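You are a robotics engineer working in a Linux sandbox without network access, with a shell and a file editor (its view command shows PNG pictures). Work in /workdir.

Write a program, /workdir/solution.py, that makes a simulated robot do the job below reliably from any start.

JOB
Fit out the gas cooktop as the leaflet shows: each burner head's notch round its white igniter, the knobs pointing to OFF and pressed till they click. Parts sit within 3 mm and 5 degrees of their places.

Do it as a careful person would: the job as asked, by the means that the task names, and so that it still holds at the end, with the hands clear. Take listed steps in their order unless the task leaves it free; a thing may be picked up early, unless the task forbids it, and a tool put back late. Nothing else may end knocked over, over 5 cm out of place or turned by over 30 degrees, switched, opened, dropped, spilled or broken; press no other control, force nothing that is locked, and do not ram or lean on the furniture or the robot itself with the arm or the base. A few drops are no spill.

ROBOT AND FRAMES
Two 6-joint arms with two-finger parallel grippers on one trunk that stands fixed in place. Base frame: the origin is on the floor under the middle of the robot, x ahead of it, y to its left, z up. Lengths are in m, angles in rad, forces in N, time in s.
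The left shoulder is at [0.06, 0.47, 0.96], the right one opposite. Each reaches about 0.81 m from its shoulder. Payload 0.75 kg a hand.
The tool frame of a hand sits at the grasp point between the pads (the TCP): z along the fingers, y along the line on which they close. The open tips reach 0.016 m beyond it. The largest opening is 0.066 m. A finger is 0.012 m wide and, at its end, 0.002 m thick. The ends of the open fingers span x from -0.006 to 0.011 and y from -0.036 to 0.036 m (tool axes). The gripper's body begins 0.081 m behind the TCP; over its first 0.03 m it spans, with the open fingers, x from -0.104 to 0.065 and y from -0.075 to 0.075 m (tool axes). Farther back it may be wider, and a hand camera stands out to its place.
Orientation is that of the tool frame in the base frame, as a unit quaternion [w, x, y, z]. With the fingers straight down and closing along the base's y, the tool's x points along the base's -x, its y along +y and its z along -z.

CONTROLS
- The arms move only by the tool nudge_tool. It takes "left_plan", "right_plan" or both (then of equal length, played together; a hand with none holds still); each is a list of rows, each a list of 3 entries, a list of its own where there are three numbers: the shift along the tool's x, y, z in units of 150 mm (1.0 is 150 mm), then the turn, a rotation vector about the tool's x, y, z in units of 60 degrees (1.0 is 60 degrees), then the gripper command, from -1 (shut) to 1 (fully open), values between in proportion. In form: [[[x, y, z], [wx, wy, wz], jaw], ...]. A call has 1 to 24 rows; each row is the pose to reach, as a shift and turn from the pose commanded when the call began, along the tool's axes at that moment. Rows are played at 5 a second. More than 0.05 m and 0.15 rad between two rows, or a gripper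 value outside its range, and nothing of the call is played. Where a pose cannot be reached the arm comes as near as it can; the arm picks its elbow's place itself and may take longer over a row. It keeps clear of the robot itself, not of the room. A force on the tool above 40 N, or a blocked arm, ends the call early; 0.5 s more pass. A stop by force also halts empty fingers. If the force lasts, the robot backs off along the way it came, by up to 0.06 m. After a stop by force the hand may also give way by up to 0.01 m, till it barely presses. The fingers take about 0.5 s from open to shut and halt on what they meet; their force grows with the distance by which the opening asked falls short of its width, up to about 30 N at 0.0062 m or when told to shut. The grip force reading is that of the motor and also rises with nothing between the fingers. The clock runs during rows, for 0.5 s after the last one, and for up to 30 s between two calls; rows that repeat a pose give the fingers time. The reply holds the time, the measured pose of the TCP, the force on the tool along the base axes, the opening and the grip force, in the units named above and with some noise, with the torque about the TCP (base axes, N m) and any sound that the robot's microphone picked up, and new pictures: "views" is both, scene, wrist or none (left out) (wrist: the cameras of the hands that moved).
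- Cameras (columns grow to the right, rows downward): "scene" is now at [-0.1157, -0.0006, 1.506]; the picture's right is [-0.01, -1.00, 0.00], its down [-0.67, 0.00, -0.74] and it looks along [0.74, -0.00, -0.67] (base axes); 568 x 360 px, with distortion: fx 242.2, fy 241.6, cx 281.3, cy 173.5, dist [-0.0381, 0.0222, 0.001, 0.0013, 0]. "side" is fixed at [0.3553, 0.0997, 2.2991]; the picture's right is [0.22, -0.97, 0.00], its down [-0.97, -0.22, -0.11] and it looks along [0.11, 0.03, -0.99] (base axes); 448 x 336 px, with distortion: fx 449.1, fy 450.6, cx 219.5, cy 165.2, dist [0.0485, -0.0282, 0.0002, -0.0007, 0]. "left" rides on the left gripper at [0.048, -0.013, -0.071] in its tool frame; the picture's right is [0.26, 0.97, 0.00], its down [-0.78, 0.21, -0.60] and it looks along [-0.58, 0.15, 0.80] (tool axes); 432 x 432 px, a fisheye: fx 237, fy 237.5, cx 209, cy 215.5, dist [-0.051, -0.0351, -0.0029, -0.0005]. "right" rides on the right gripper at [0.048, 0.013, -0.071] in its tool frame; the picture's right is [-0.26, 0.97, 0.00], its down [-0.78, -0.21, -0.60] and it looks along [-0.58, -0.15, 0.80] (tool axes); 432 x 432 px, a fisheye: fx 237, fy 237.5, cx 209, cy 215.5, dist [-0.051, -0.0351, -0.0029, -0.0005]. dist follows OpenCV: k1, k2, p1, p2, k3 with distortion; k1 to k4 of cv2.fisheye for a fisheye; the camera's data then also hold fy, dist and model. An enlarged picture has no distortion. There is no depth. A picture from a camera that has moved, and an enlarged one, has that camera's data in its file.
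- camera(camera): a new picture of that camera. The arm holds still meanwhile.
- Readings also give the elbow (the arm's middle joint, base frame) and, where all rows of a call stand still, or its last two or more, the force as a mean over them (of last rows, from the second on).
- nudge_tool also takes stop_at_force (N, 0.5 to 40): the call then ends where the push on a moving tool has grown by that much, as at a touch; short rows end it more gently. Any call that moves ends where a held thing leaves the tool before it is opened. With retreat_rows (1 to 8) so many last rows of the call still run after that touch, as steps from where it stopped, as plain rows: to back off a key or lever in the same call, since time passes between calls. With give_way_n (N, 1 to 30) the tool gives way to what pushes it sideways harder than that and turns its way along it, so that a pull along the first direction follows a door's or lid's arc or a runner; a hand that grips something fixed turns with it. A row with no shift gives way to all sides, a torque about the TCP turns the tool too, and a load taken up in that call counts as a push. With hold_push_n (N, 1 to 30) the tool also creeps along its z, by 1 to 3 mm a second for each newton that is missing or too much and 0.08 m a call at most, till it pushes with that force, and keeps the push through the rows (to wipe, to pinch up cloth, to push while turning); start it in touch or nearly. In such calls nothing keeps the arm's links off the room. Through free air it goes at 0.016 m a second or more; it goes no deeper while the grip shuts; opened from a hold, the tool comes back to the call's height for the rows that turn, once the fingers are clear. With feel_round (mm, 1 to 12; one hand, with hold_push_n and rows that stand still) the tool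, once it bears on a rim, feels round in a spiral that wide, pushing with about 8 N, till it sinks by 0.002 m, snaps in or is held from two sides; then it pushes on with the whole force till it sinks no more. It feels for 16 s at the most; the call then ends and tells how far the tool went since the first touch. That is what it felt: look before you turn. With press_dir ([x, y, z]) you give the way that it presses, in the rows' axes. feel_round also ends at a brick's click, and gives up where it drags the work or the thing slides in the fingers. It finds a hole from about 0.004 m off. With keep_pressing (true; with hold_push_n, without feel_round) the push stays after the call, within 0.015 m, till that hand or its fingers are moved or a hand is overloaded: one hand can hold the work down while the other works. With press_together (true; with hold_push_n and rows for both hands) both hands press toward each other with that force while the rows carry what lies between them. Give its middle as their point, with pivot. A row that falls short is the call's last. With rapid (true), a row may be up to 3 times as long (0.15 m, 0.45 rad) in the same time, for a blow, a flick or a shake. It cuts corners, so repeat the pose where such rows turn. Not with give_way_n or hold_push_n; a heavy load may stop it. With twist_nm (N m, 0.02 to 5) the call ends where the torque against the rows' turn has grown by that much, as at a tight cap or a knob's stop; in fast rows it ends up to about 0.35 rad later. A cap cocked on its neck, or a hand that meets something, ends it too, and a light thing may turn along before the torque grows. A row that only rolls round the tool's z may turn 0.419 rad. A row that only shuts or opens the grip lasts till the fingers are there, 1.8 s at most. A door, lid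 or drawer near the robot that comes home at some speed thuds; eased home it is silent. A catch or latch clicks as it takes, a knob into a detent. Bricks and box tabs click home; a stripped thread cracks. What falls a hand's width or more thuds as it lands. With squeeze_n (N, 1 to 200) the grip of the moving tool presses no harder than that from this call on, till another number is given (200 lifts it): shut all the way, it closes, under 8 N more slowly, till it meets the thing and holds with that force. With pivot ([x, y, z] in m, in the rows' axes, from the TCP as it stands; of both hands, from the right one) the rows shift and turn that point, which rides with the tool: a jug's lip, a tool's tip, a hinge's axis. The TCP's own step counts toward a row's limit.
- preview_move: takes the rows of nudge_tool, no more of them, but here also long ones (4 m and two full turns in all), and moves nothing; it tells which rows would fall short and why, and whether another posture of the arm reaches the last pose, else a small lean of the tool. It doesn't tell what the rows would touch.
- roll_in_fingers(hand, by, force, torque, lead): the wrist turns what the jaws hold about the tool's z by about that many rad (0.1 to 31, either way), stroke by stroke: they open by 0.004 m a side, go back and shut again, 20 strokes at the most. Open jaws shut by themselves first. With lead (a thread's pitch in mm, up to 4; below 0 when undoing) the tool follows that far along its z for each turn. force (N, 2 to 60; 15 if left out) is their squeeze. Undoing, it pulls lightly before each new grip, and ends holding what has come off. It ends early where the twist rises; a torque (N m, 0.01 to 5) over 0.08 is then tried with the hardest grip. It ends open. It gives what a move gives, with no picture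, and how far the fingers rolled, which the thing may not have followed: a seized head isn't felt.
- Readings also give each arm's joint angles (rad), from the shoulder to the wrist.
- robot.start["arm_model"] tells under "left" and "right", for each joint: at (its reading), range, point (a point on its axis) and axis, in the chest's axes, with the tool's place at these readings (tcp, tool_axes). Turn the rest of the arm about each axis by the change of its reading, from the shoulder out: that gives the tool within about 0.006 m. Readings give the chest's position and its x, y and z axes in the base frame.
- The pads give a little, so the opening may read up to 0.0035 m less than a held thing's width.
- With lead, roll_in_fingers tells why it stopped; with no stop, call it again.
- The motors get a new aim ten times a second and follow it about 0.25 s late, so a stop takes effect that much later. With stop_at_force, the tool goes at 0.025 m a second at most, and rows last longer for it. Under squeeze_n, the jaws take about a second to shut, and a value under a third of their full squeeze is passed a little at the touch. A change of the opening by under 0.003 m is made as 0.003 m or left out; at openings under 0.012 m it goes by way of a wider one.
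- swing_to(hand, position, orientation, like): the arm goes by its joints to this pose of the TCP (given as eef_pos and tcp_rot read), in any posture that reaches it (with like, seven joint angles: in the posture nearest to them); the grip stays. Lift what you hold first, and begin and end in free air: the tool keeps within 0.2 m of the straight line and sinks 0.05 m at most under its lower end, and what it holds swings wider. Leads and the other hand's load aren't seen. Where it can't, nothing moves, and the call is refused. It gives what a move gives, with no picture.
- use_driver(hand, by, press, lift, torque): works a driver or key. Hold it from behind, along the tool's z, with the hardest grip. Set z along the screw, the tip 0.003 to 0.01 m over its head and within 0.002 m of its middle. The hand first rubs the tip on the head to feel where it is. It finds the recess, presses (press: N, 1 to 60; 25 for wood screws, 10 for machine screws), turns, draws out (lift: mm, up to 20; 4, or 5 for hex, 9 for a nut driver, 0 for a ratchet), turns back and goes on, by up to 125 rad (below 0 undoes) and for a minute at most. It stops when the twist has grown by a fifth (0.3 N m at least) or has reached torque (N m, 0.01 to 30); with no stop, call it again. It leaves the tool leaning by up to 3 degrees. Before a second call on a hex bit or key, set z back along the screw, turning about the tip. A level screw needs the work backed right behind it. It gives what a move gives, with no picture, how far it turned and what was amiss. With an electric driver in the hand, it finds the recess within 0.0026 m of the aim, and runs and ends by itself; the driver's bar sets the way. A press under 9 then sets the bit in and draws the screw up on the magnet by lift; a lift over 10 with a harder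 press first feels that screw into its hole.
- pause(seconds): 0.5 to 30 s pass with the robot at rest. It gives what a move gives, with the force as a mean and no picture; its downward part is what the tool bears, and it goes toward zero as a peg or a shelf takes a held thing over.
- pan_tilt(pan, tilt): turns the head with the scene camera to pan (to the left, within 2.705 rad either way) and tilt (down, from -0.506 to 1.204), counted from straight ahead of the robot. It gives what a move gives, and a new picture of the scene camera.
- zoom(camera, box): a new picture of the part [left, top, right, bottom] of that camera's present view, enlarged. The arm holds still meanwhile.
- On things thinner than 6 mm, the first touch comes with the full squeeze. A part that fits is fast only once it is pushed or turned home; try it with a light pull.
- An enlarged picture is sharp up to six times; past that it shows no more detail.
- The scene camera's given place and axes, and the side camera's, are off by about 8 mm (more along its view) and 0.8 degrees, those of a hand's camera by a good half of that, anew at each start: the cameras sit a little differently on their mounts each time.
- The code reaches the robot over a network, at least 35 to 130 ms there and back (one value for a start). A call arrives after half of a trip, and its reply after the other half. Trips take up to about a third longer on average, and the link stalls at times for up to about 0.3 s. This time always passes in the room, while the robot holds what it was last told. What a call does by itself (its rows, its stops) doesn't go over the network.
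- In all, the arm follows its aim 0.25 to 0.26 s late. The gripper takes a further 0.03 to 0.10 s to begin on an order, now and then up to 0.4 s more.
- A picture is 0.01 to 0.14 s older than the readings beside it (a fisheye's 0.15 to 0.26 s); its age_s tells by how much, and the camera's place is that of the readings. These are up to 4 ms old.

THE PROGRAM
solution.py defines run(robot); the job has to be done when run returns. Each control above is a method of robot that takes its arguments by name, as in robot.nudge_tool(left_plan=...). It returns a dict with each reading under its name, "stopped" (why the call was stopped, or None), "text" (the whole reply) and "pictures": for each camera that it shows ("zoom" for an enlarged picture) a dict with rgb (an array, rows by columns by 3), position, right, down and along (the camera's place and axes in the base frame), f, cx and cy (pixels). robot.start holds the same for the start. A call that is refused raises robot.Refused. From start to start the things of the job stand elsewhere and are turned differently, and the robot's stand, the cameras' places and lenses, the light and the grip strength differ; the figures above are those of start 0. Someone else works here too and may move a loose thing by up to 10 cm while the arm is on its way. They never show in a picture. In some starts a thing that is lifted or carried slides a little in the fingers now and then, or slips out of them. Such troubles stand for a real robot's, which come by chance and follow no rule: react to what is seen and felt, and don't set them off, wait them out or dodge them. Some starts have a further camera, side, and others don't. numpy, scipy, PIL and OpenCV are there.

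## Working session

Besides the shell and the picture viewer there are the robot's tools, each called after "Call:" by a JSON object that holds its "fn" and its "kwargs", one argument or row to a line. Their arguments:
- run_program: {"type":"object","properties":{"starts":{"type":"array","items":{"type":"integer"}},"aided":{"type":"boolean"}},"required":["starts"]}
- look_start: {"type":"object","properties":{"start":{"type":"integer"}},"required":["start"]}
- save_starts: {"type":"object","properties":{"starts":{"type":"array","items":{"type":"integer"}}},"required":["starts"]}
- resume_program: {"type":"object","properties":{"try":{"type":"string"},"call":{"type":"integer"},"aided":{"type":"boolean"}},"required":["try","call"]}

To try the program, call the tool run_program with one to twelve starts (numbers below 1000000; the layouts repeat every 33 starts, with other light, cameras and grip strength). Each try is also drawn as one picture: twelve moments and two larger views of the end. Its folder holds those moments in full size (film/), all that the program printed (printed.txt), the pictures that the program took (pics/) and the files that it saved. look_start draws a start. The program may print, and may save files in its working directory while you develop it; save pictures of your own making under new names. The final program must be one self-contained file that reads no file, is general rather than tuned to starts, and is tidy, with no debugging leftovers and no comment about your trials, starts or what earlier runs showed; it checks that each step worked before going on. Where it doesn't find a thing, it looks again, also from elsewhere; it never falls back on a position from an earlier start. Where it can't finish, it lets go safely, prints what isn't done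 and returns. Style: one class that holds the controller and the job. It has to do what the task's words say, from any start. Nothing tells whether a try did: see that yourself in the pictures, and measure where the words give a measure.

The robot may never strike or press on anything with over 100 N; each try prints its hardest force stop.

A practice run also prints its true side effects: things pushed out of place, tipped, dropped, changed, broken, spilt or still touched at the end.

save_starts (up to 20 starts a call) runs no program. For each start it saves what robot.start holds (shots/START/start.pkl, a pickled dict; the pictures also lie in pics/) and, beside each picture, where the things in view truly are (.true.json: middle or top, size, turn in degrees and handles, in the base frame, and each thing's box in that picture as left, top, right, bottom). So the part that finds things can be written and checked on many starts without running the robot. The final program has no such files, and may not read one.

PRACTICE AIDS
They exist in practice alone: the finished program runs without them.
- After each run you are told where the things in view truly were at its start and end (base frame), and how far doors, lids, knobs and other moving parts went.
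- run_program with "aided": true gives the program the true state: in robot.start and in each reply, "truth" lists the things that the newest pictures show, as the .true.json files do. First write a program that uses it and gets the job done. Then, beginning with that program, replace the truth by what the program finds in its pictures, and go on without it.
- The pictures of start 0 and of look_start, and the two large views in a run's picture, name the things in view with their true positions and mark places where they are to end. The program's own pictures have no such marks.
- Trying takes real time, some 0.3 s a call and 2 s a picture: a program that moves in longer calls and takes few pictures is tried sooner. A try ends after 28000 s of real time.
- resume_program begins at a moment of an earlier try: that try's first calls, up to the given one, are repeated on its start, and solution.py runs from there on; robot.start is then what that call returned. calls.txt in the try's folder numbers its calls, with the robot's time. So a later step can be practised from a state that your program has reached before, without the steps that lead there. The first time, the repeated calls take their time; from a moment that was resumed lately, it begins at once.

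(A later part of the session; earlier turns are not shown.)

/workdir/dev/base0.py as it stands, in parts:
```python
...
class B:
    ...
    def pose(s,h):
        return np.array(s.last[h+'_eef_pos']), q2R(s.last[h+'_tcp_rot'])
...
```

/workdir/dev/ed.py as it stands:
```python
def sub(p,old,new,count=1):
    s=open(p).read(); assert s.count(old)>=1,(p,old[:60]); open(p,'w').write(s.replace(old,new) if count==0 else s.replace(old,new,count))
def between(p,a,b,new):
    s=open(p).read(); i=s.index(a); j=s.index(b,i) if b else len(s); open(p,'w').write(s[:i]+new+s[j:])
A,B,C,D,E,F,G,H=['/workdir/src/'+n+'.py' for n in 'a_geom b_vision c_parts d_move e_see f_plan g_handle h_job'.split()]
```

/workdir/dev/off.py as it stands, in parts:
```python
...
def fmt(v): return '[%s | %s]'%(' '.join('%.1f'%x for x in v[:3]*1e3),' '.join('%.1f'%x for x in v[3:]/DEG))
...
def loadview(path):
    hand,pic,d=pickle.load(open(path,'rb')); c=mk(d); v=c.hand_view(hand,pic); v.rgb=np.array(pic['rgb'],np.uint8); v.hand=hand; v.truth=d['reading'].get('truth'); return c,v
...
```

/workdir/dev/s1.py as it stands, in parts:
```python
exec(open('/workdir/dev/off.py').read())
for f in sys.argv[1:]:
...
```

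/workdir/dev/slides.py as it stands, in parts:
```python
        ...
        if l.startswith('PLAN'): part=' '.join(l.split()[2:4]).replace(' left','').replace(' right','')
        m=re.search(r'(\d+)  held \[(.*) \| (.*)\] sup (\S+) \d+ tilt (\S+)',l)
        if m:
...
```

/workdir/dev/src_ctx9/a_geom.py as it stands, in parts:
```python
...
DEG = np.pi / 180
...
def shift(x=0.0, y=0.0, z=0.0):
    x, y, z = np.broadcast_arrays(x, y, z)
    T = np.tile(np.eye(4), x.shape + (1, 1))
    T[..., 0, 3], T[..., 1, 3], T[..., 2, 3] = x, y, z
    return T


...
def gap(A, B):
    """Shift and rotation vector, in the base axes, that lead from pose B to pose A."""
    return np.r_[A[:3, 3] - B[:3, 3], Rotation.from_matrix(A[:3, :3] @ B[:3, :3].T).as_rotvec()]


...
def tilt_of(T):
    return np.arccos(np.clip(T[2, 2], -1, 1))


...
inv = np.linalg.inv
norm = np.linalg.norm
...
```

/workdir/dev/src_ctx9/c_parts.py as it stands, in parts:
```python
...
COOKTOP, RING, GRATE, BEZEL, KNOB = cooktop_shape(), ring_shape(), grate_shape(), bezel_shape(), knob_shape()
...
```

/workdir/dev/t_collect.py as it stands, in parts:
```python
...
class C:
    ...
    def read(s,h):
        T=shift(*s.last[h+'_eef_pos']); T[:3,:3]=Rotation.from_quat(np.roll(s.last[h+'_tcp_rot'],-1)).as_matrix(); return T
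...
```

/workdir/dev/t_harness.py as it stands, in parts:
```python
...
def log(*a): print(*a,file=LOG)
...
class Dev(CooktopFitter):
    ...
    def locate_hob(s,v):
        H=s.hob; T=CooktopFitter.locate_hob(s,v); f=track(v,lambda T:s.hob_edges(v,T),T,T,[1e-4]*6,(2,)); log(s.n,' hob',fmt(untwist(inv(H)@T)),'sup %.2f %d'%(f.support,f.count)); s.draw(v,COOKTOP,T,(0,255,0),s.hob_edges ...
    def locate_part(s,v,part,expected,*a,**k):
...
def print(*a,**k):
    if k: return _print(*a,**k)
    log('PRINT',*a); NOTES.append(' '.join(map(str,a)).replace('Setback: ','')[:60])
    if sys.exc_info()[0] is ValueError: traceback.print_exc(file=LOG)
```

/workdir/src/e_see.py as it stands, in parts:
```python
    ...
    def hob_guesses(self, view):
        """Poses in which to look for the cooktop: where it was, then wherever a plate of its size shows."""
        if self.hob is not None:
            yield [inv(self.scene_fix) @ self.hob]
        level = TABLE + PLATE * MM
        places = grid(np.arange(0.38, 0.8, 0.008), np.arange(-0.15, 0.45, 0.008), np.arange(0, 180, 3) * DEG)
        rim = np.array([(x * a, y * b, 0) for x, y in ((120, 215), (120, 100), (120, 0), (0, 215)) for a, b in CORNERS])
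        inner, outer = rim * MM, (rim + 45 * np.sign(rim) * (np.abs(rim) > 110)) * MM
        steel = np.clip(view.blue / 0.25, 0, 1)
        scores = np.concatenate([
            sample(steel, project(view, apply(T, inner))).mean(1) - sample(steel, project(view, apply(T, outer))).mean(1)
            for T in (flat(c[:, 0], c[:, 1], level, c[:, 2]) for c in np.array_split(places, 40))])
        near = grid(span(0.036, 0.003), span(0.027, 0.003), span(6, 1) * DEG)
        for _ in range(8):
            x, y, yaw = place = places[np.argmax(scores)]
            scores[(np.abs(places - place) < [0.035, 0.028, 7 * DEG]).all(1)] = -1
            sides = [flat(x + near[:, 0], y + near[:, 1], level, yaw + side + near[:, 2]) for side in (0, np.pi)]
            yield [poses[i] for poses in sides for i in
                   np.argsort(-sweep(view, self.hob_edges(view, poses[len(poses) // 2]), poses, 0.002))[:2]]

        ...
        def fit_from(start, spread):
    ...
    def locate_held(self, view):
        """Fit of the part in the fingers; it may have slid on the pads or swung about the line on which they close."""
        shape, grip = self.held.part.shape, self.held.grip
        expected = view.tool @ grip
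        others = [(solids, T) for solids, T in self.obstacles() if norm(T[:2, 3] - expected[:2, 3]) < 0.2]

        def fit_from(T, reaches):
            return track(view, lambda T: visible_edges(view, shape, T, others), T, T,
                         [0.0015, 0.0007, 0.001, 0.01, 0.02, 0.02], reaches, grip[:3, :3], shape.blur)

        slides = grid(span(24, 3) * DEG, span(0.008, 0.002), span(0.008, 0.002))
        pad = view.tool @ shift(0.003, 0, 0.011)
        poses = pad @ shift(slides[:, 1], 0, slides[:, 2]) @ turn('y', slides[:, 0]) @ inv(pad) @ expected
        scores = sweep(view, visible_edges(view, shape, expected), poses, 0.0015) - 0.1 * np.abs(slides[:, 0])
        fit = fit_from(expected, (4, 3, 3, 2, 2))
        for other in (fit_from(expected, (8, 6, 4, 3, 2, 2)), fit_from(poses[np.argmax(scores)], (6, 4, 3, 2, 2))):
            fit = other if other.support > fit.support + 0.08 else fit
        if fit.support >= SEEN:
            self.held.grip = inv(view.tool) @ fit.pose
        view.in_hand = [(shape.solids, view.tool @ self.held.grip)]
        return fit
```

View /workdir/pics/m.png

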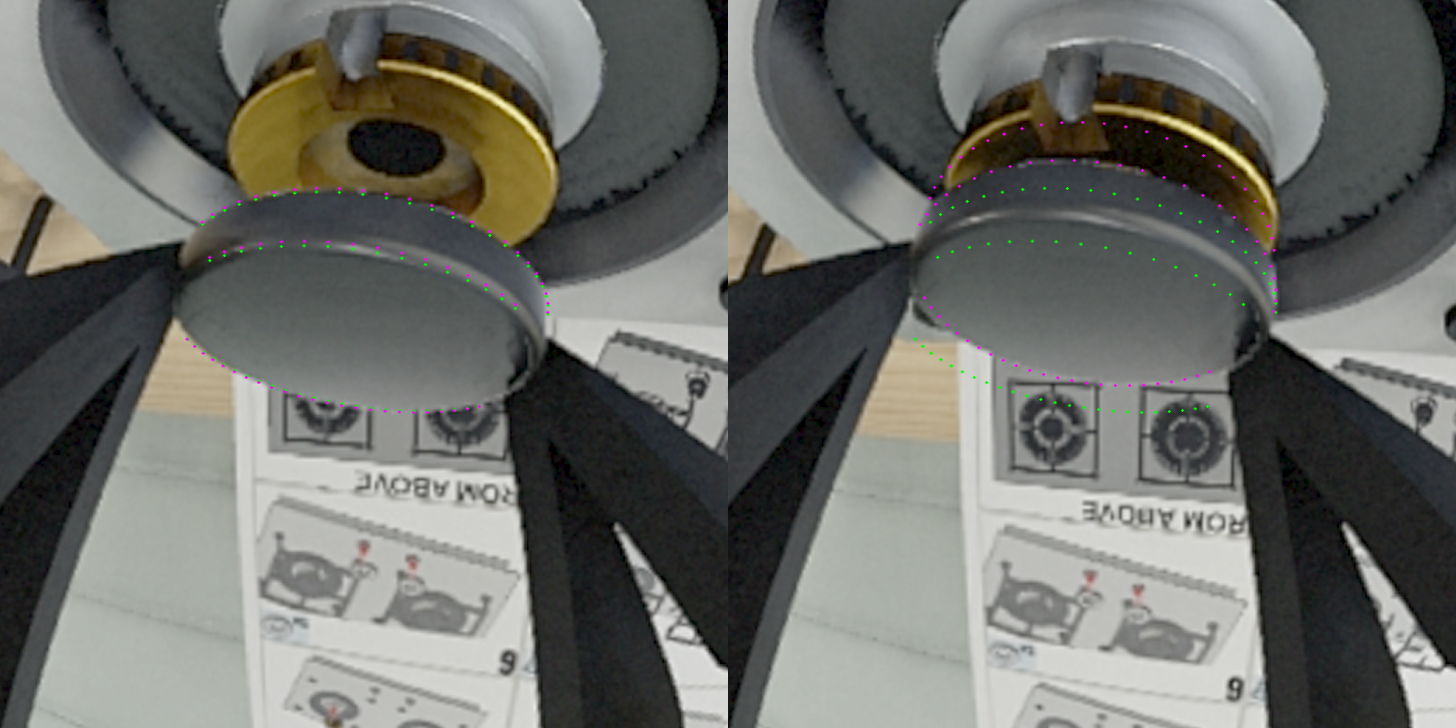

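```bash
cd /workdir; cat > /tmp/v11.py <<'EOF'
exec(open('/workdir/dev/off.py').read())
import re
for f in sorted(glob.glob('runs/04[01]_start*/log.txt')+glob.glob('runs/03[78]_start*/log.txt')):
    for l in open(f):
        m=re.match(r'(\d+)  held \[(.*) \| (.*)\] sup (\S+)',l)
        if m and (max(map(abs,map(float,m[2].split())))>2.5 or max(map(abs,map(float,m[3].split())))>4 or float(m[4])<0.55):
            p=f.replace('log.txt',f'view_{m[1]}.pkl')
            c,v=loadview(p)
            if not hasattr(c.held,'index'): c.held.index=0
            g=c.held.grip; sh=c.held.part.shape; fit=c.locate_held(v); k=(fit.pose@shift(z=sh.height/2))[:3,3]
            ts=[t for t in v.truth if sh.name in t['name'] and not (sh is KNOB and 'bezel' in t['name'])]
            t=min(ts,key=lambda t:norm(np.array(t['centre'])-k)) if ts else None
            print(f[5:16],m[1],sh.name[-9:],fmt(gap(inv(v.tool)@fit.pose,g)),'sup %.2f'%fit.support,'err',t and ((k-t['centre'])*1e3).round(),'tilt %.0f'%(tilt_of(fit.pose)/DEG),t and t['tilt'],flush=True)
EOF
timeout 300 python3 /tmp/v11.py > /tmp/before.txt
cat > /tmp/e4.py <<'EOF'
exec(open('/workdir/dev/ed.py').read())
sub(E,'''        fit = fit_from(expected, (4, 3, 3, 2, 2))
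        for other in (fit_from(expected, (8, 6, 4, 3, 2, 2)), fit_from(poses[np.argmax(scores)], (6, 4, 3, 2, 2))):
            fit = other if other.support > fit.support + 0.08 else fit
''','''        fit, moved = fit_from(expected, (4, 3, 3, 2, 2)), [fit_from(expected, (8, 6, 4, 3, 2, 2))]
        for best in range(6 if fit.support < 0.6 else 1):
            best = np.argmax(scores)
            scores[(np.abs(slides - slides[best]) < [7 * DEG, 0.003, 0.003]).all(1)] = -1
            moved.append(fit_from(poses[best], (6, 4, 3, 2, 2)))
        fit = max([fit] + moved, key=lambda other: other.support + 0.08 * (other is fit))
'''.replace('for best in range','for _ in range'))
EOF
python3 /tmp/e4.py; timeout 300 python3 /tmp/v11.py > /tmp/after.txt; cat /tmp/after.txt; diff /tmp/before.txt /tmp/after.txt | grep '^<'
```

```text
037_start12 82 drip ring [3.7 0.6 -1.4 | -1.2 -0.4 -0.2] sup 0.72 err [9. 5. 2.] tilt 1 2
037_start12 269 grate [0.1 -0.1 0.1 | 0.0 0.1 0.0] sup 0.53 err [9. 4. 0.] tilt 0 0
037_start12 323 bezel [1.4 -0.4 -2.2 | -0.1 15.6 0.0] sup 0.30 err [5. 6. 6.] tilt 15 97
037_start17 42 drip ring [6.0 0.7 -1.6 | -1.0 1.2 -2.4] sup 0.69 err [-5.  6. -2.] tilt 1 2
037_start17 47 drip ring [-0.8 0.2 6.7 | 0.1 -0.9 -0.4] sup 0.80 err [-2.  8. -1.] tilt 1 1
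037_start17 109 drip ring [-4.7 -0.3 -1.6 | 0.8 0.7 -0.4] sup 0.77 err [6. 7. 1.] tilt 1 2
037_start17 171 rner head [1.0 0.0 -1.0 | -0.2 5.1 -0.6] sup 0.84 err [ 2.  8. -0.] tilt 5 5
037_start17 255 grate [-0.1 0.2 2.4 | -0.1 0.7 0.5] sup 0.12 err [-1. 24. 16.] tilt 0 30
037_start17 257 grate [0.2 -0.2 2.1 | -0.0 0.9 0.6] sup 0.11 err [-1. 23. 16.] tilt 1 30
037_start3/ 40 drip ring [-2.8 0.0 -3.3 | -0.3 0.7 1.9] sup 0.77 err [-1. -3.  0.] tilt 2 2
037_start3/ 67 drip ring [-5.9 -0.3 -3.0 | 1.2 -0.5 -1.3] sup 0.76 err [-4.  0.  0.] tilt 2 2
037_start3/ 272 grate [-0.1 0.0 -0.1 | 0.1 -0.1 -0.0] sup 0.54 err [-3. -0. -1.] tilt 0 0
037_start4/ 40 drip ring [-4.1 -0.1 -3.0 | -0.4 0.9 0.5] sup 0.67 err [-6. -0.  1.] tilt 1 2
037_start4/ 62 drip ring [3.6 -0.1 -2.8 | 1.3 -2.3 -0.3] sup 0.66 err [-4.  4.  3.] tilt 2 2
037_start4/ 65 drip ring [0.1 0.9 8.6 | -1.7 -0.9 -1.2] sup 0.72 err [-4.  3. -0.] tilt 2 2
038_start17 257 grate [0.2 -0.3 2.0 | 0.2 0.6 1.0] sup 0.11 err [-1. 23. 16.] tilt 0 30
040_start11 40 drip ring [-3.8 0.9 -0.6 | -0.7 3.1 -1.4] sup 0.71 err [ 1. -3.  2.] tilt 3 2
040_start11 93 drip ring [3.9 -1.3 -1.2 | 1.4 0.2 1.4] sup 0.77 err [-1. -3.  1.] tilt 11 11
040_start11 122 drip ring [-3.0 0.2 -3.1 | -1.3 1.5 0.8] sup 0.66 err [-1. -1.  2.] tilt 2 2
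040_start2/ 42 drip ring [3.8 -0.9 -1.4 | 1.6 -0.8 0.4] sup 0.80 err [ 1. -1. -1.] tilt 2 2
040_start2/ 79 drip ring [-4.3 0.2 -2.4 | -1.0 1.7 -0.6] sup 0.70 err [-2. -2. -0.] tilt 2 2
040_start2/ 259 urner cap [-1.0 0.1 -0.3 | -0.0 -0.6 0.1] sup 0.54 err [-3. -1. -0.] tilt 0 0
040_start6/ 83 drip ring [-4.3 -0.2 -3.5 | -0.9 1.7 -0.6] sup 0.77 err [ 2. -5.  0.] tilt 13 13
040_start6/ 105 drip ring [5.2 -0.9 -1.3 | 1.1 -3.0 -1.5] sup 0.79 err [ 2. -2. -0.] tilt 4 4
040_start6/ 132 drip ring [2.9 -1.3 -1.5 | 1.9 -1.2 0.6] sup 0.70 err [-3. -1.  0.] tilt 2 2
040_start8/ 50 drip ring [-6.7 -1.3 -0.4 | 1.4 0.3 1.3] sup 0.63 err [-7.  6. -3.] tilt 1 2
040_start8/ 74 drip ring [-5.3 -0.0 -3.8 | 0.4 -0.0 1.5] sup 0.79 err [3. 2. 0.] tilt 1 2
040_start8/ 91 drip ring [-6.4 -1.1 -1.5 | 1.1 -0.1 0.0] sup 0.82 err [-0.  6. -0.] tilt 0 1
040_start8/ 302 grate [4.9 -0.0 0.2 | 0.2 5.0 -0.1] sup 0.84 err [-5.  7. -2.] tilt 5 5
040_start8/ 306 grate [2.6 0.2 -0.4 | -0.2 2.3 0.2] sup 0.74 err [-4.  6. -2.] tilt 3 3
040_start8/ 333 grate [2.6 -0.2 -0.2 | 0.1 2.1 -0.1] sup 0.61 err [ 0.  6. -1.] tilt 2 2
040_start9/ 41 drip ring [-4.9 0.1 7.0 | 0.4 -11.7 -0.1] sup 0.32 err [-1. -1. 12.] tilt 10 2
040_start9/ 60 drip ring [-5.0 -1.3 -1.1 | 1.3 0.8 1.0] sup 0.79 err [ 1. -2.  2.] tilt 2 2
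040_start9/ 116 drip ring [3.3 -0.3 -2.8 | 1.8 -0.5 1.8] sup 0.78 err [-2. -2.  1.] tilt 26 26
041_start13 42 drip ring [2.7 -1.0 -0.6 | 1.2 -1.8 0.9] sup 0.73 err [ 1. -2.  2.] tilt 2 2
041_start13 137 rner head [1.5 0.3 -1.2 | -0.3 6.0 0.8] sup 0.74 err [ 0. -2. -1.] tilt 6 6
041_start14 74 drip ring [-6.9 -0.9 -0.8 | 1.4 1.0 0.9] sup 0.73 err [-1.  1.  1.] tilt 2 1
041_start14 97 drip ring [-3.4 -0.1 -3.4 | -1.0 0.0 0.0] sup 0.70 err [-0.  2.  3.] tilt 1 1
041_start14 101 drip ring [0.4 0.1 7.3 | 0.6 2.7 -0.2] sup 0.77 err [0. 3. 0.] tilt 2 2
041_start14 235 urner cap [1.9 0.3 5.9 | 0.4 0.6 -1.1] sup 0.60 err [2. 1. 1.] tilt 1 1
041_start15 64 drip ring [3.6 0.1 -3.0 | 1.0 -1.4 0.7] sup 0.73 err [-2.  3.  3.] tilt 1 2
041_start15 188 urner cap [1.8 0.0 -5.6 | 0.8 1.8 -1.6] sup 0.50 err [-4. -1.  4.] tilt 2 0
041_start15 190 urner cap [-0.6 0.1 -0.3 | 0.3 0.8 -0.6] sup 0.51 err [-1.  1.  0.] tilt 1 0
041_start15 295 grate [5.8 -0.0 -0.7 | -0.2 5.6 -0.1] sup 0.67 err [-3.  1.  1.] tilt 6 6
041_start15 330 bezel [-0.8 -0.0 -0.6 | -0.3 -0.6 0.0] sup 0.53 err [-3. -0.  0.] tilt 0 0
041_start18 63 drip ring [2.9 -1.1 -0.5 | 1.0 -1.3 0.7] sup 0.87 err [0. 5. 0.] tilt 3 3
041_start18 84 drip ring [-6.3 -1.0 -1.5 | 1.4 1.8 0.5] sup 0.75 err [3. 5. 1.] tilt 2 2
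041_start19 42 drip ring [3.8 -0.8 -1.2 | 0.8 -0.6 1.8] sup 0.84 err [-1. -0.  3.] tilt 1 2
041_start19 72 drip ring [3.8 0.3 -2.2 | -0.0 -0.9 -0.4] sup 0.78 err [-3. -0.  1.] tilt 1 2
041_start19 92 drip ring [-5.1 -0.2 -3.2 | -1.1 1.2 0.6] sup 0.74 err [-2. -0.  1.] tilt 2 2
041_start49 329 grate [6.2 0.1 -0.1 | 0.2 6.2 -0.0] sup 0.70 err [-3.  0.  1.] tilt 6 6
041_start49 331 grate [5.7 -0.1 -1.7 | -0.1 6.5 -0.0] sup 0.76 err [-2.  1.  0.] tilt 6 7
041_start49 344 grate [5.7 -0.4 -1.9 | 0.1 5.5 -0.1] sup 0.74 err [-3. -0.  2.] tilt 5 5
041_start49 346 grate [1.3 0.0 -2.2 | -0.2 2.0 -0.1] sup 0.59 err [-2.  1.  4.] tilt 2 4
041_start49 348 grate [2.6 0.5 -1.1 | -0.3 1.7 -0.1] sup 0.45 err [-2.  2.  2.] tilt 2 4
041_start49 410 rner head [-1.2 0.0 -1.5 | -0.5 -7.4 1.2] sup 0.77 err [-3. -1.  2.] tilt 7 9
041_start49 416 rner head [4.3 0.4 -3.9 | 0.4 17.1 -2.2] sup 0.83 err [-3. -0.  1.] tilt 17 16
< 037_start12 323 bezel [-1.1 0.5 1.7 | 0.0 12.8 -0.0] sup 0.30 err [7. 6. 3.] tilt 13 97
< 037_start17 42 drip ring [5.7 -0.1 -3.7 | -0.5 -1.9 0.6] sup 0.63 err [-5.  4. -0.] tilt 1 2
< 037_start17 47 drip ring [-0.9 -1.1 4.2 | 0.7 -0.9 -0.4] sup 0.73 err [-4.  8.  1.] tilt 1 1
< 037_start3/ 40 drip ring [-2.8 0.8 -2.0 | -0.6 1.4 0.8] sup 0.74 err [-2. -2. -0.] tilt 2 2
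< 037_start3/ 67 drip ring [-5.9 -0.2 -3.0 | 1.1 0.3 -0.2] sup 0.72 err [-4.  0.  0.] tilt 2 2
< 037_start4/ 40 drip ring [-4.1 0.6 -1.8 | -0.7 0.9 0.5] sup 0.63 err [-6.  1.  1.] tilt 2 2
< 037_start4/ 62 drip ring [3.7 -0.8 -1.4 | 1.6 -1.5 0.7] sup 0.63 err [-4.  3.  2.] tilt 2 2
< 040_start11 40 drip ring [-3.7 0.6 -1.1 | -0.5 1.7 0.9] sup 0.64 err [ 1. -4.  3.] tilt 2 2
< 040_start11 93 drip ring [3.9 -1.3 -1.2 | 1.4 -0.4 0.3] sup 0.75 err [-1. -3.  1.] tilt 11 11
< 040_start2/ 79 drip ring [-4.3 -0.2 -3.1 | -0.9 1.0 0.5] sup 0.70 err [-2. -3.  0.] tilt 2 2
< 040_start6/ 83 drip ring [-4.3 -0.1 -3.5 | -0.8 0.8 0.5] sup 0.75 err [ 2. -5.  0.] tilt 13 13
< 040_start6/ 105 drip ring [5.2 -0.7 -2.2 | 0.7 -2.3 -0.3] sup 0.73 err [ 2. -1.  0.] tilt 4 4
< 040_start8/ 50 drip ring [-6.6 -0.8 -1.7 | 0.9 -0.5 0.2] sup 0.58 err [-8.  6. -2.] tilt 1 2
< 040_start8/ 74 drip ring [-5.4 0.6 -2.2 | -0.4 0.4 0.2] sup 0.71 err [ 3.  3. -1.] tilt 1 2
< 040_start8/ 91 drip ring [-6.4 -0.3 -2.9 | 0.9 0.1 -0.0] sup 0.77 err [-1.  7.  1.] tilt 0 1
< 040_start8/ 302 grate [5.0 -0.1 -0.0 | 0.2 4.9 -0.1] sup 0.83 err [-5.  7. -2.] tilt 5 5
< 040_start9/ 60 drip ring [-5.0 -0.5 -3.0 | 0.6 0.2 -0.1] sup 0.74 err [ 1. -1.  4.] tilt 1 2
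< 040_start9/ 116 drip ring [3.4 -1.0 -2.0 | 1.8 -1.4 0.7] sup 0.76 err [-2. -3.  0.] tilt 27 26
< 041_start13 42 drip ring [2.7 -0.8 -1.1 | 1.0 -1.8 0.9] sup 0.69 err [ 1. -2.  2.] tilt 2 2
< 041_start14 74 drip ring [-7.0 -0.3 -1.9 | 1.0 0.2 -0.2] sup 0.72 err [-2.  2.  2.] tilt 1 1
< 041_start14 101 drip ring [0.2 -1.6 4.4 | 1.2 1.9 0.9] sup 0.72 err [-2.  4.  2.] tilt 2 2
< 041_start14 235 urner cap [3.2 0.1 6.8 | -0.4 -7.5 1.0] sup 0.47 err [ 1.  2. -1.] tilt 7 1
< 041_start15 64 drip ring [3.8 -0.6 -1.7 | 1.3 -1.3 0.6] sup 0.71 err [-2.  1.  2.] tilt 2 2
< 041_start15 188 urner cap [-0.5 -0.1 -0.5 | 0.2 1.0 -0.3] sup 0.42 err [-1.  1.  0.] tilt 1 0
< 041_start18 84 drip ring [-6.4 -0.6 -2.3 | 1.1 1.0 -0.5] sup 0.71 err [3. 5. 1.] tilt 2 2
< 041_start19 42 drip ring [3.8 -0.7 -1.4 | 0.7 -2.1 -0.5] sup 0.79 err [-1. -0.  3.] tilt 2 2
< 041_start19 72 drip ring [3.8 0.4 -2.2 | 0.1 -1.9 0.6] sup 0.74 err [-3. -0.  1.] tilt 1 2
< 041_start19 92 drip ring [-4.9 0.7 -1.7 | -1.4 1.3 0.7] sup 0.73 err [-1. -1. -0.] tilt 2 2
< 041_start49 329 grate [6.0 0.2 -0.1 | 0.2 5.1 -0.0] sup 0.62 err [-3.  0.  1.] tilt 5 6
< 041_start49 344 grate [5.3 0.2 -1.1 | 0.2 5.4 -0.1] sup 0.69 err [-2.  1.  1.] tilt 5 5
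< 041_start49 346 grate [2.6 0.5 -1.0 | -0.3 1.4 -0.2] sup 0.41 err [-2.  2.  2.] tilt 1 4
```

```bash
cd /workdir; ls; wc -l src/*.py
```

```text
dev
lay.py
log.txt
pics
runs
shots
solution.py
src
start0
  171 src/a_geom.py
  223 src/b_vision.py
  191 src/c_parts.py
  164 src/d_move.py
  392 src/e_see.py
  121 src/f_plan.py
  284 src/g_handle.py
  155 src/h_job.py
 1701 total
```

```bash
cd /workdir; cat src/h_job.py
```

```text
    # ------------------------------------------------------------ sliding the cooktop

    def slid(self, point, way):
        """The cooktop's pose after a point of it has been drawn or pushed along a way; off centre, it turns too."""
        lever = np.cross(point - self.hob[:3, 3], way)[2] / norm(way) / 0.175
        share = 1 / (1 + lever ** 2)
        return nudged(self.hob, np.r_[share * way, 0, 0, share * norm(way) * lever / 0.175])

    def shortfall(self, part, hob):
        """By how much the cooktop stands too far off for a part; the knobs have to be within reach over the grates."""
        parts = [part] + self.parts[-2:] * (part.shape is GRATE)
        return max(distance_of('left', (hob @ other.place)[:3, 3]) for other in parts) - part.shape.reach

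    def plan_tow(self, part):
        """Where to take hold of the cooktop and which way to draw it: by the farthest stem within easy reach,
        else by the small burner."""
        stems = sorted(self.hob @ shift(*np.transpose(STEMS) * MM), key=lambda T: -distance_of('left', T[:3, 3]))
        places = stems + [self.hob @ shift(*np.array(BURNERS['small']) * MM)]
        for place, handle, most in zip(places, (STEM_HANDLE, STEM_HANDLE, BURNER_HANDLE), (0.11, 0.045, 0.07)):
            point = place[:3, 3]
            for way in np.outer(np.arange(0.012, most, 0.003), toward_shoulder('left', point)):
                if self.shortfall(part, self.slid(point, way)) < -0.006 - max(0, part.shape.reach - 0.71):
                    break
            costs = self.rate('left', handle, np.array([place, shift(*way) @ place]), self.maps_without(None)).sum(0)
            if distance_of('left', point) < 0.705 and np.isfinite(costs.min()):
                return point, way, handle, inv(self.hob) @ place @ handle.holds[np.argmin(costs)]
        raise RuntimeError('the cooktop is out of reach')

    def tow(self, part):
        """Draws the cooktop near enough for a part, after setting aside what lies in its way."""
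        hand, (point, way, handle, hold) = 'left', self.plan_tow(part)
        swept = [(COOKTOP.solids, self.slid(point, share * way)) for share in (0.5, 1)]
        for other in self.parts:
            if other.pose is not None and not other.fitted and other.shape.radius < 0.05:
                if self.clearance(self.height_map(0.002, other, False, swept), other.pose, other.shape.sole) < -0.035:
                    move = self.plan(other, swept)
                    if np.isfinite(move.cost):
                        return self.carry_out(move)
        self.park('right')
        self.travel(hand, within_reach(hand, shift(z=0.045) @ self.hob @ hold), handle.opening)
        self.locate_hob(self.hand_view(hand))
        self.settle(hand, self.hob @ hold, finger_tips(handle.opening), 0.0015, 0.025)
        self.shut_on(hand, 'cooktop', handle.width, 200)
        self.glide(hand, way * (1 + 0.005 / norm(way)), 0.003)
        self.relax(hand)
        return self.start_over()

    def is_displaced(self):
        off = gap(self.hob, self.hob_home)
        return norm(off[:2]) > 0.042 and off[0] < -0.01

    def push_back(self):
        """Pushes the cooktop by its near edge toward where it stood; near a corner, where it gives more easily."""
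        hand, rim, pushes = 'left', COOKTOP.edges[:, :3], []
        for side, azimuth, lean, length in grid(span(0.21, 0.035), wrap(yaw_of(self.hob), np.pi) + np.arange(-40, 11, 10) * DEG,
                                                np.array([12, 20, 32]) * DEG, np.arange(0.02, 0.14, 0.01)):
            point = (self.hob @ shift(-0.135 * np.sign(self.hob[0, 0]), side, -0.024))[:3, 3]
            direction = turn('z', azimuth)[:3, 0]
            start = shift(*point - 0.025 * direction) @ aim(azimuth, lean) @ shift(z=-0.016)
            after = self.slid(point, length * direction)
            off, beyond = gap(after, self.hob_home), (apply(after, rim).max(0) - apply(self.hob_home, rim).max(0))[0]
            central = abs(np.cross(point - self.hob[:3, 3], direction)[2]) < 0.14
            room = joint_room(inverse(hand, np.array([start, shift(*(length + 0.027) * direction) @ start]))).min()
            cost = norm(off[:2]) + 0.08 * abs(off[5]) + 3 * max(0, beyond + 0.005) + central - min(room, 0)
            pushes.append((cost + 0.02 * abs(azimuth - azimuth_of(hand, point)) + 0.02 * abs(lean - 20 * DEG), start, direction, length))
        _, start, direction, length = min(pushes, key=lambda push: push[0])
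        self.park('right')
        self.travel(hand, shift(z=0.08) @ start, 0.0)
        self.glide(hand, np.array([0, 0, -0.08]), 0.01)
        self.glide(hand, (length + 0.027) * direction, 0.003)
        self.glide(hand, -0.03 * direction)
        self.start_over()

    # ------------------------------------------------------------ the job

    def still_holding(self):
        hand, width = self.held.hand, self.held.part.shape.width
        self.set_jaw(hand, 0.0)
        return self.opening(hand) > 0.5 * width

    def withdraw(self, hand):
        if not self.parked[hand]:
            if self.tool(hand)[2, 3] < TABLE + 0.2:
                self.set_jaw(hand, min(self.opening(hand) + 0.016, MAX_OPENING), squeeze_n=200)
                self.rise(hand, 0.06)
            try:
                self.swing_home(hand)
            except self.robot.Refused:
                self.park(hand)

    def let_go_of_all(self):
        """Puts down what is still in the fingers and takes both arms out of the way."""
        if self.held:
            hand, part, last = self.held.hand, self.held.part, self.load_pose()
            self.withdraw(HANDS[hand == 'left'])
            if self.still_holding():
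                self.get_rid()
            else:
                self.held, part.pose, part.last = None, None, last
        for hand in HANDS:
            self.withdraw(hand)

    def start_over(self):
        self.let_go_of_all()
        self.survey()

    def advance(self):
        """Makes the next move; tells whether there was one to make."""
        part = self.next_part()
        if self.hob_home is None:
            self.calibrate()
        elif part is None and self.pushes < 5 and self.is_displaced():
            self.pushes += 1
            self.push_back()
        elif part is not None and part.pose is None:
            self.look_for(part)
        elif not self.reviewed:
            self.review()
        elif part is None:
            return False
        elif not self.held and self.shortfall(part, self.hob) > 0:
            self.tow(part)
        else:
            self.carry_out(self.plan(part))
        return True

    def work(self):
        """Makes move after move, with a fresh look at everything after each setback; then clears the hands."""
        setbacks, unsure = [], True
        for _ in range(MAX_MOVES):
            try:
                if unsure:
                    self.start_over()
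                unsure = False
                if not self.advance():
                    break
            except self.troubles as trouble:
                print('Setback:', trouble)
                setbacks.append((str(trouble), sum(part.fitted for part in self.parts)))
                unsure = True
                if len(setbacks) == MAX_SETBACKS or setbacks.count(setbacks[-1]) == 4:
                    break
        for _ in range(3):
            try:
                self.let_go_of_all()
                break
            except self.troubles as trouble:
                print('Setback:', trouble)
        left_over = [part.shape.name for part in self.parts if not part.fitted]
        print('Not fitted: ' + ', '.join(left_over) if left_over else 'The cooktop is fitted out.')


def run(robot):
    CooktopFitter(robot).work()
```

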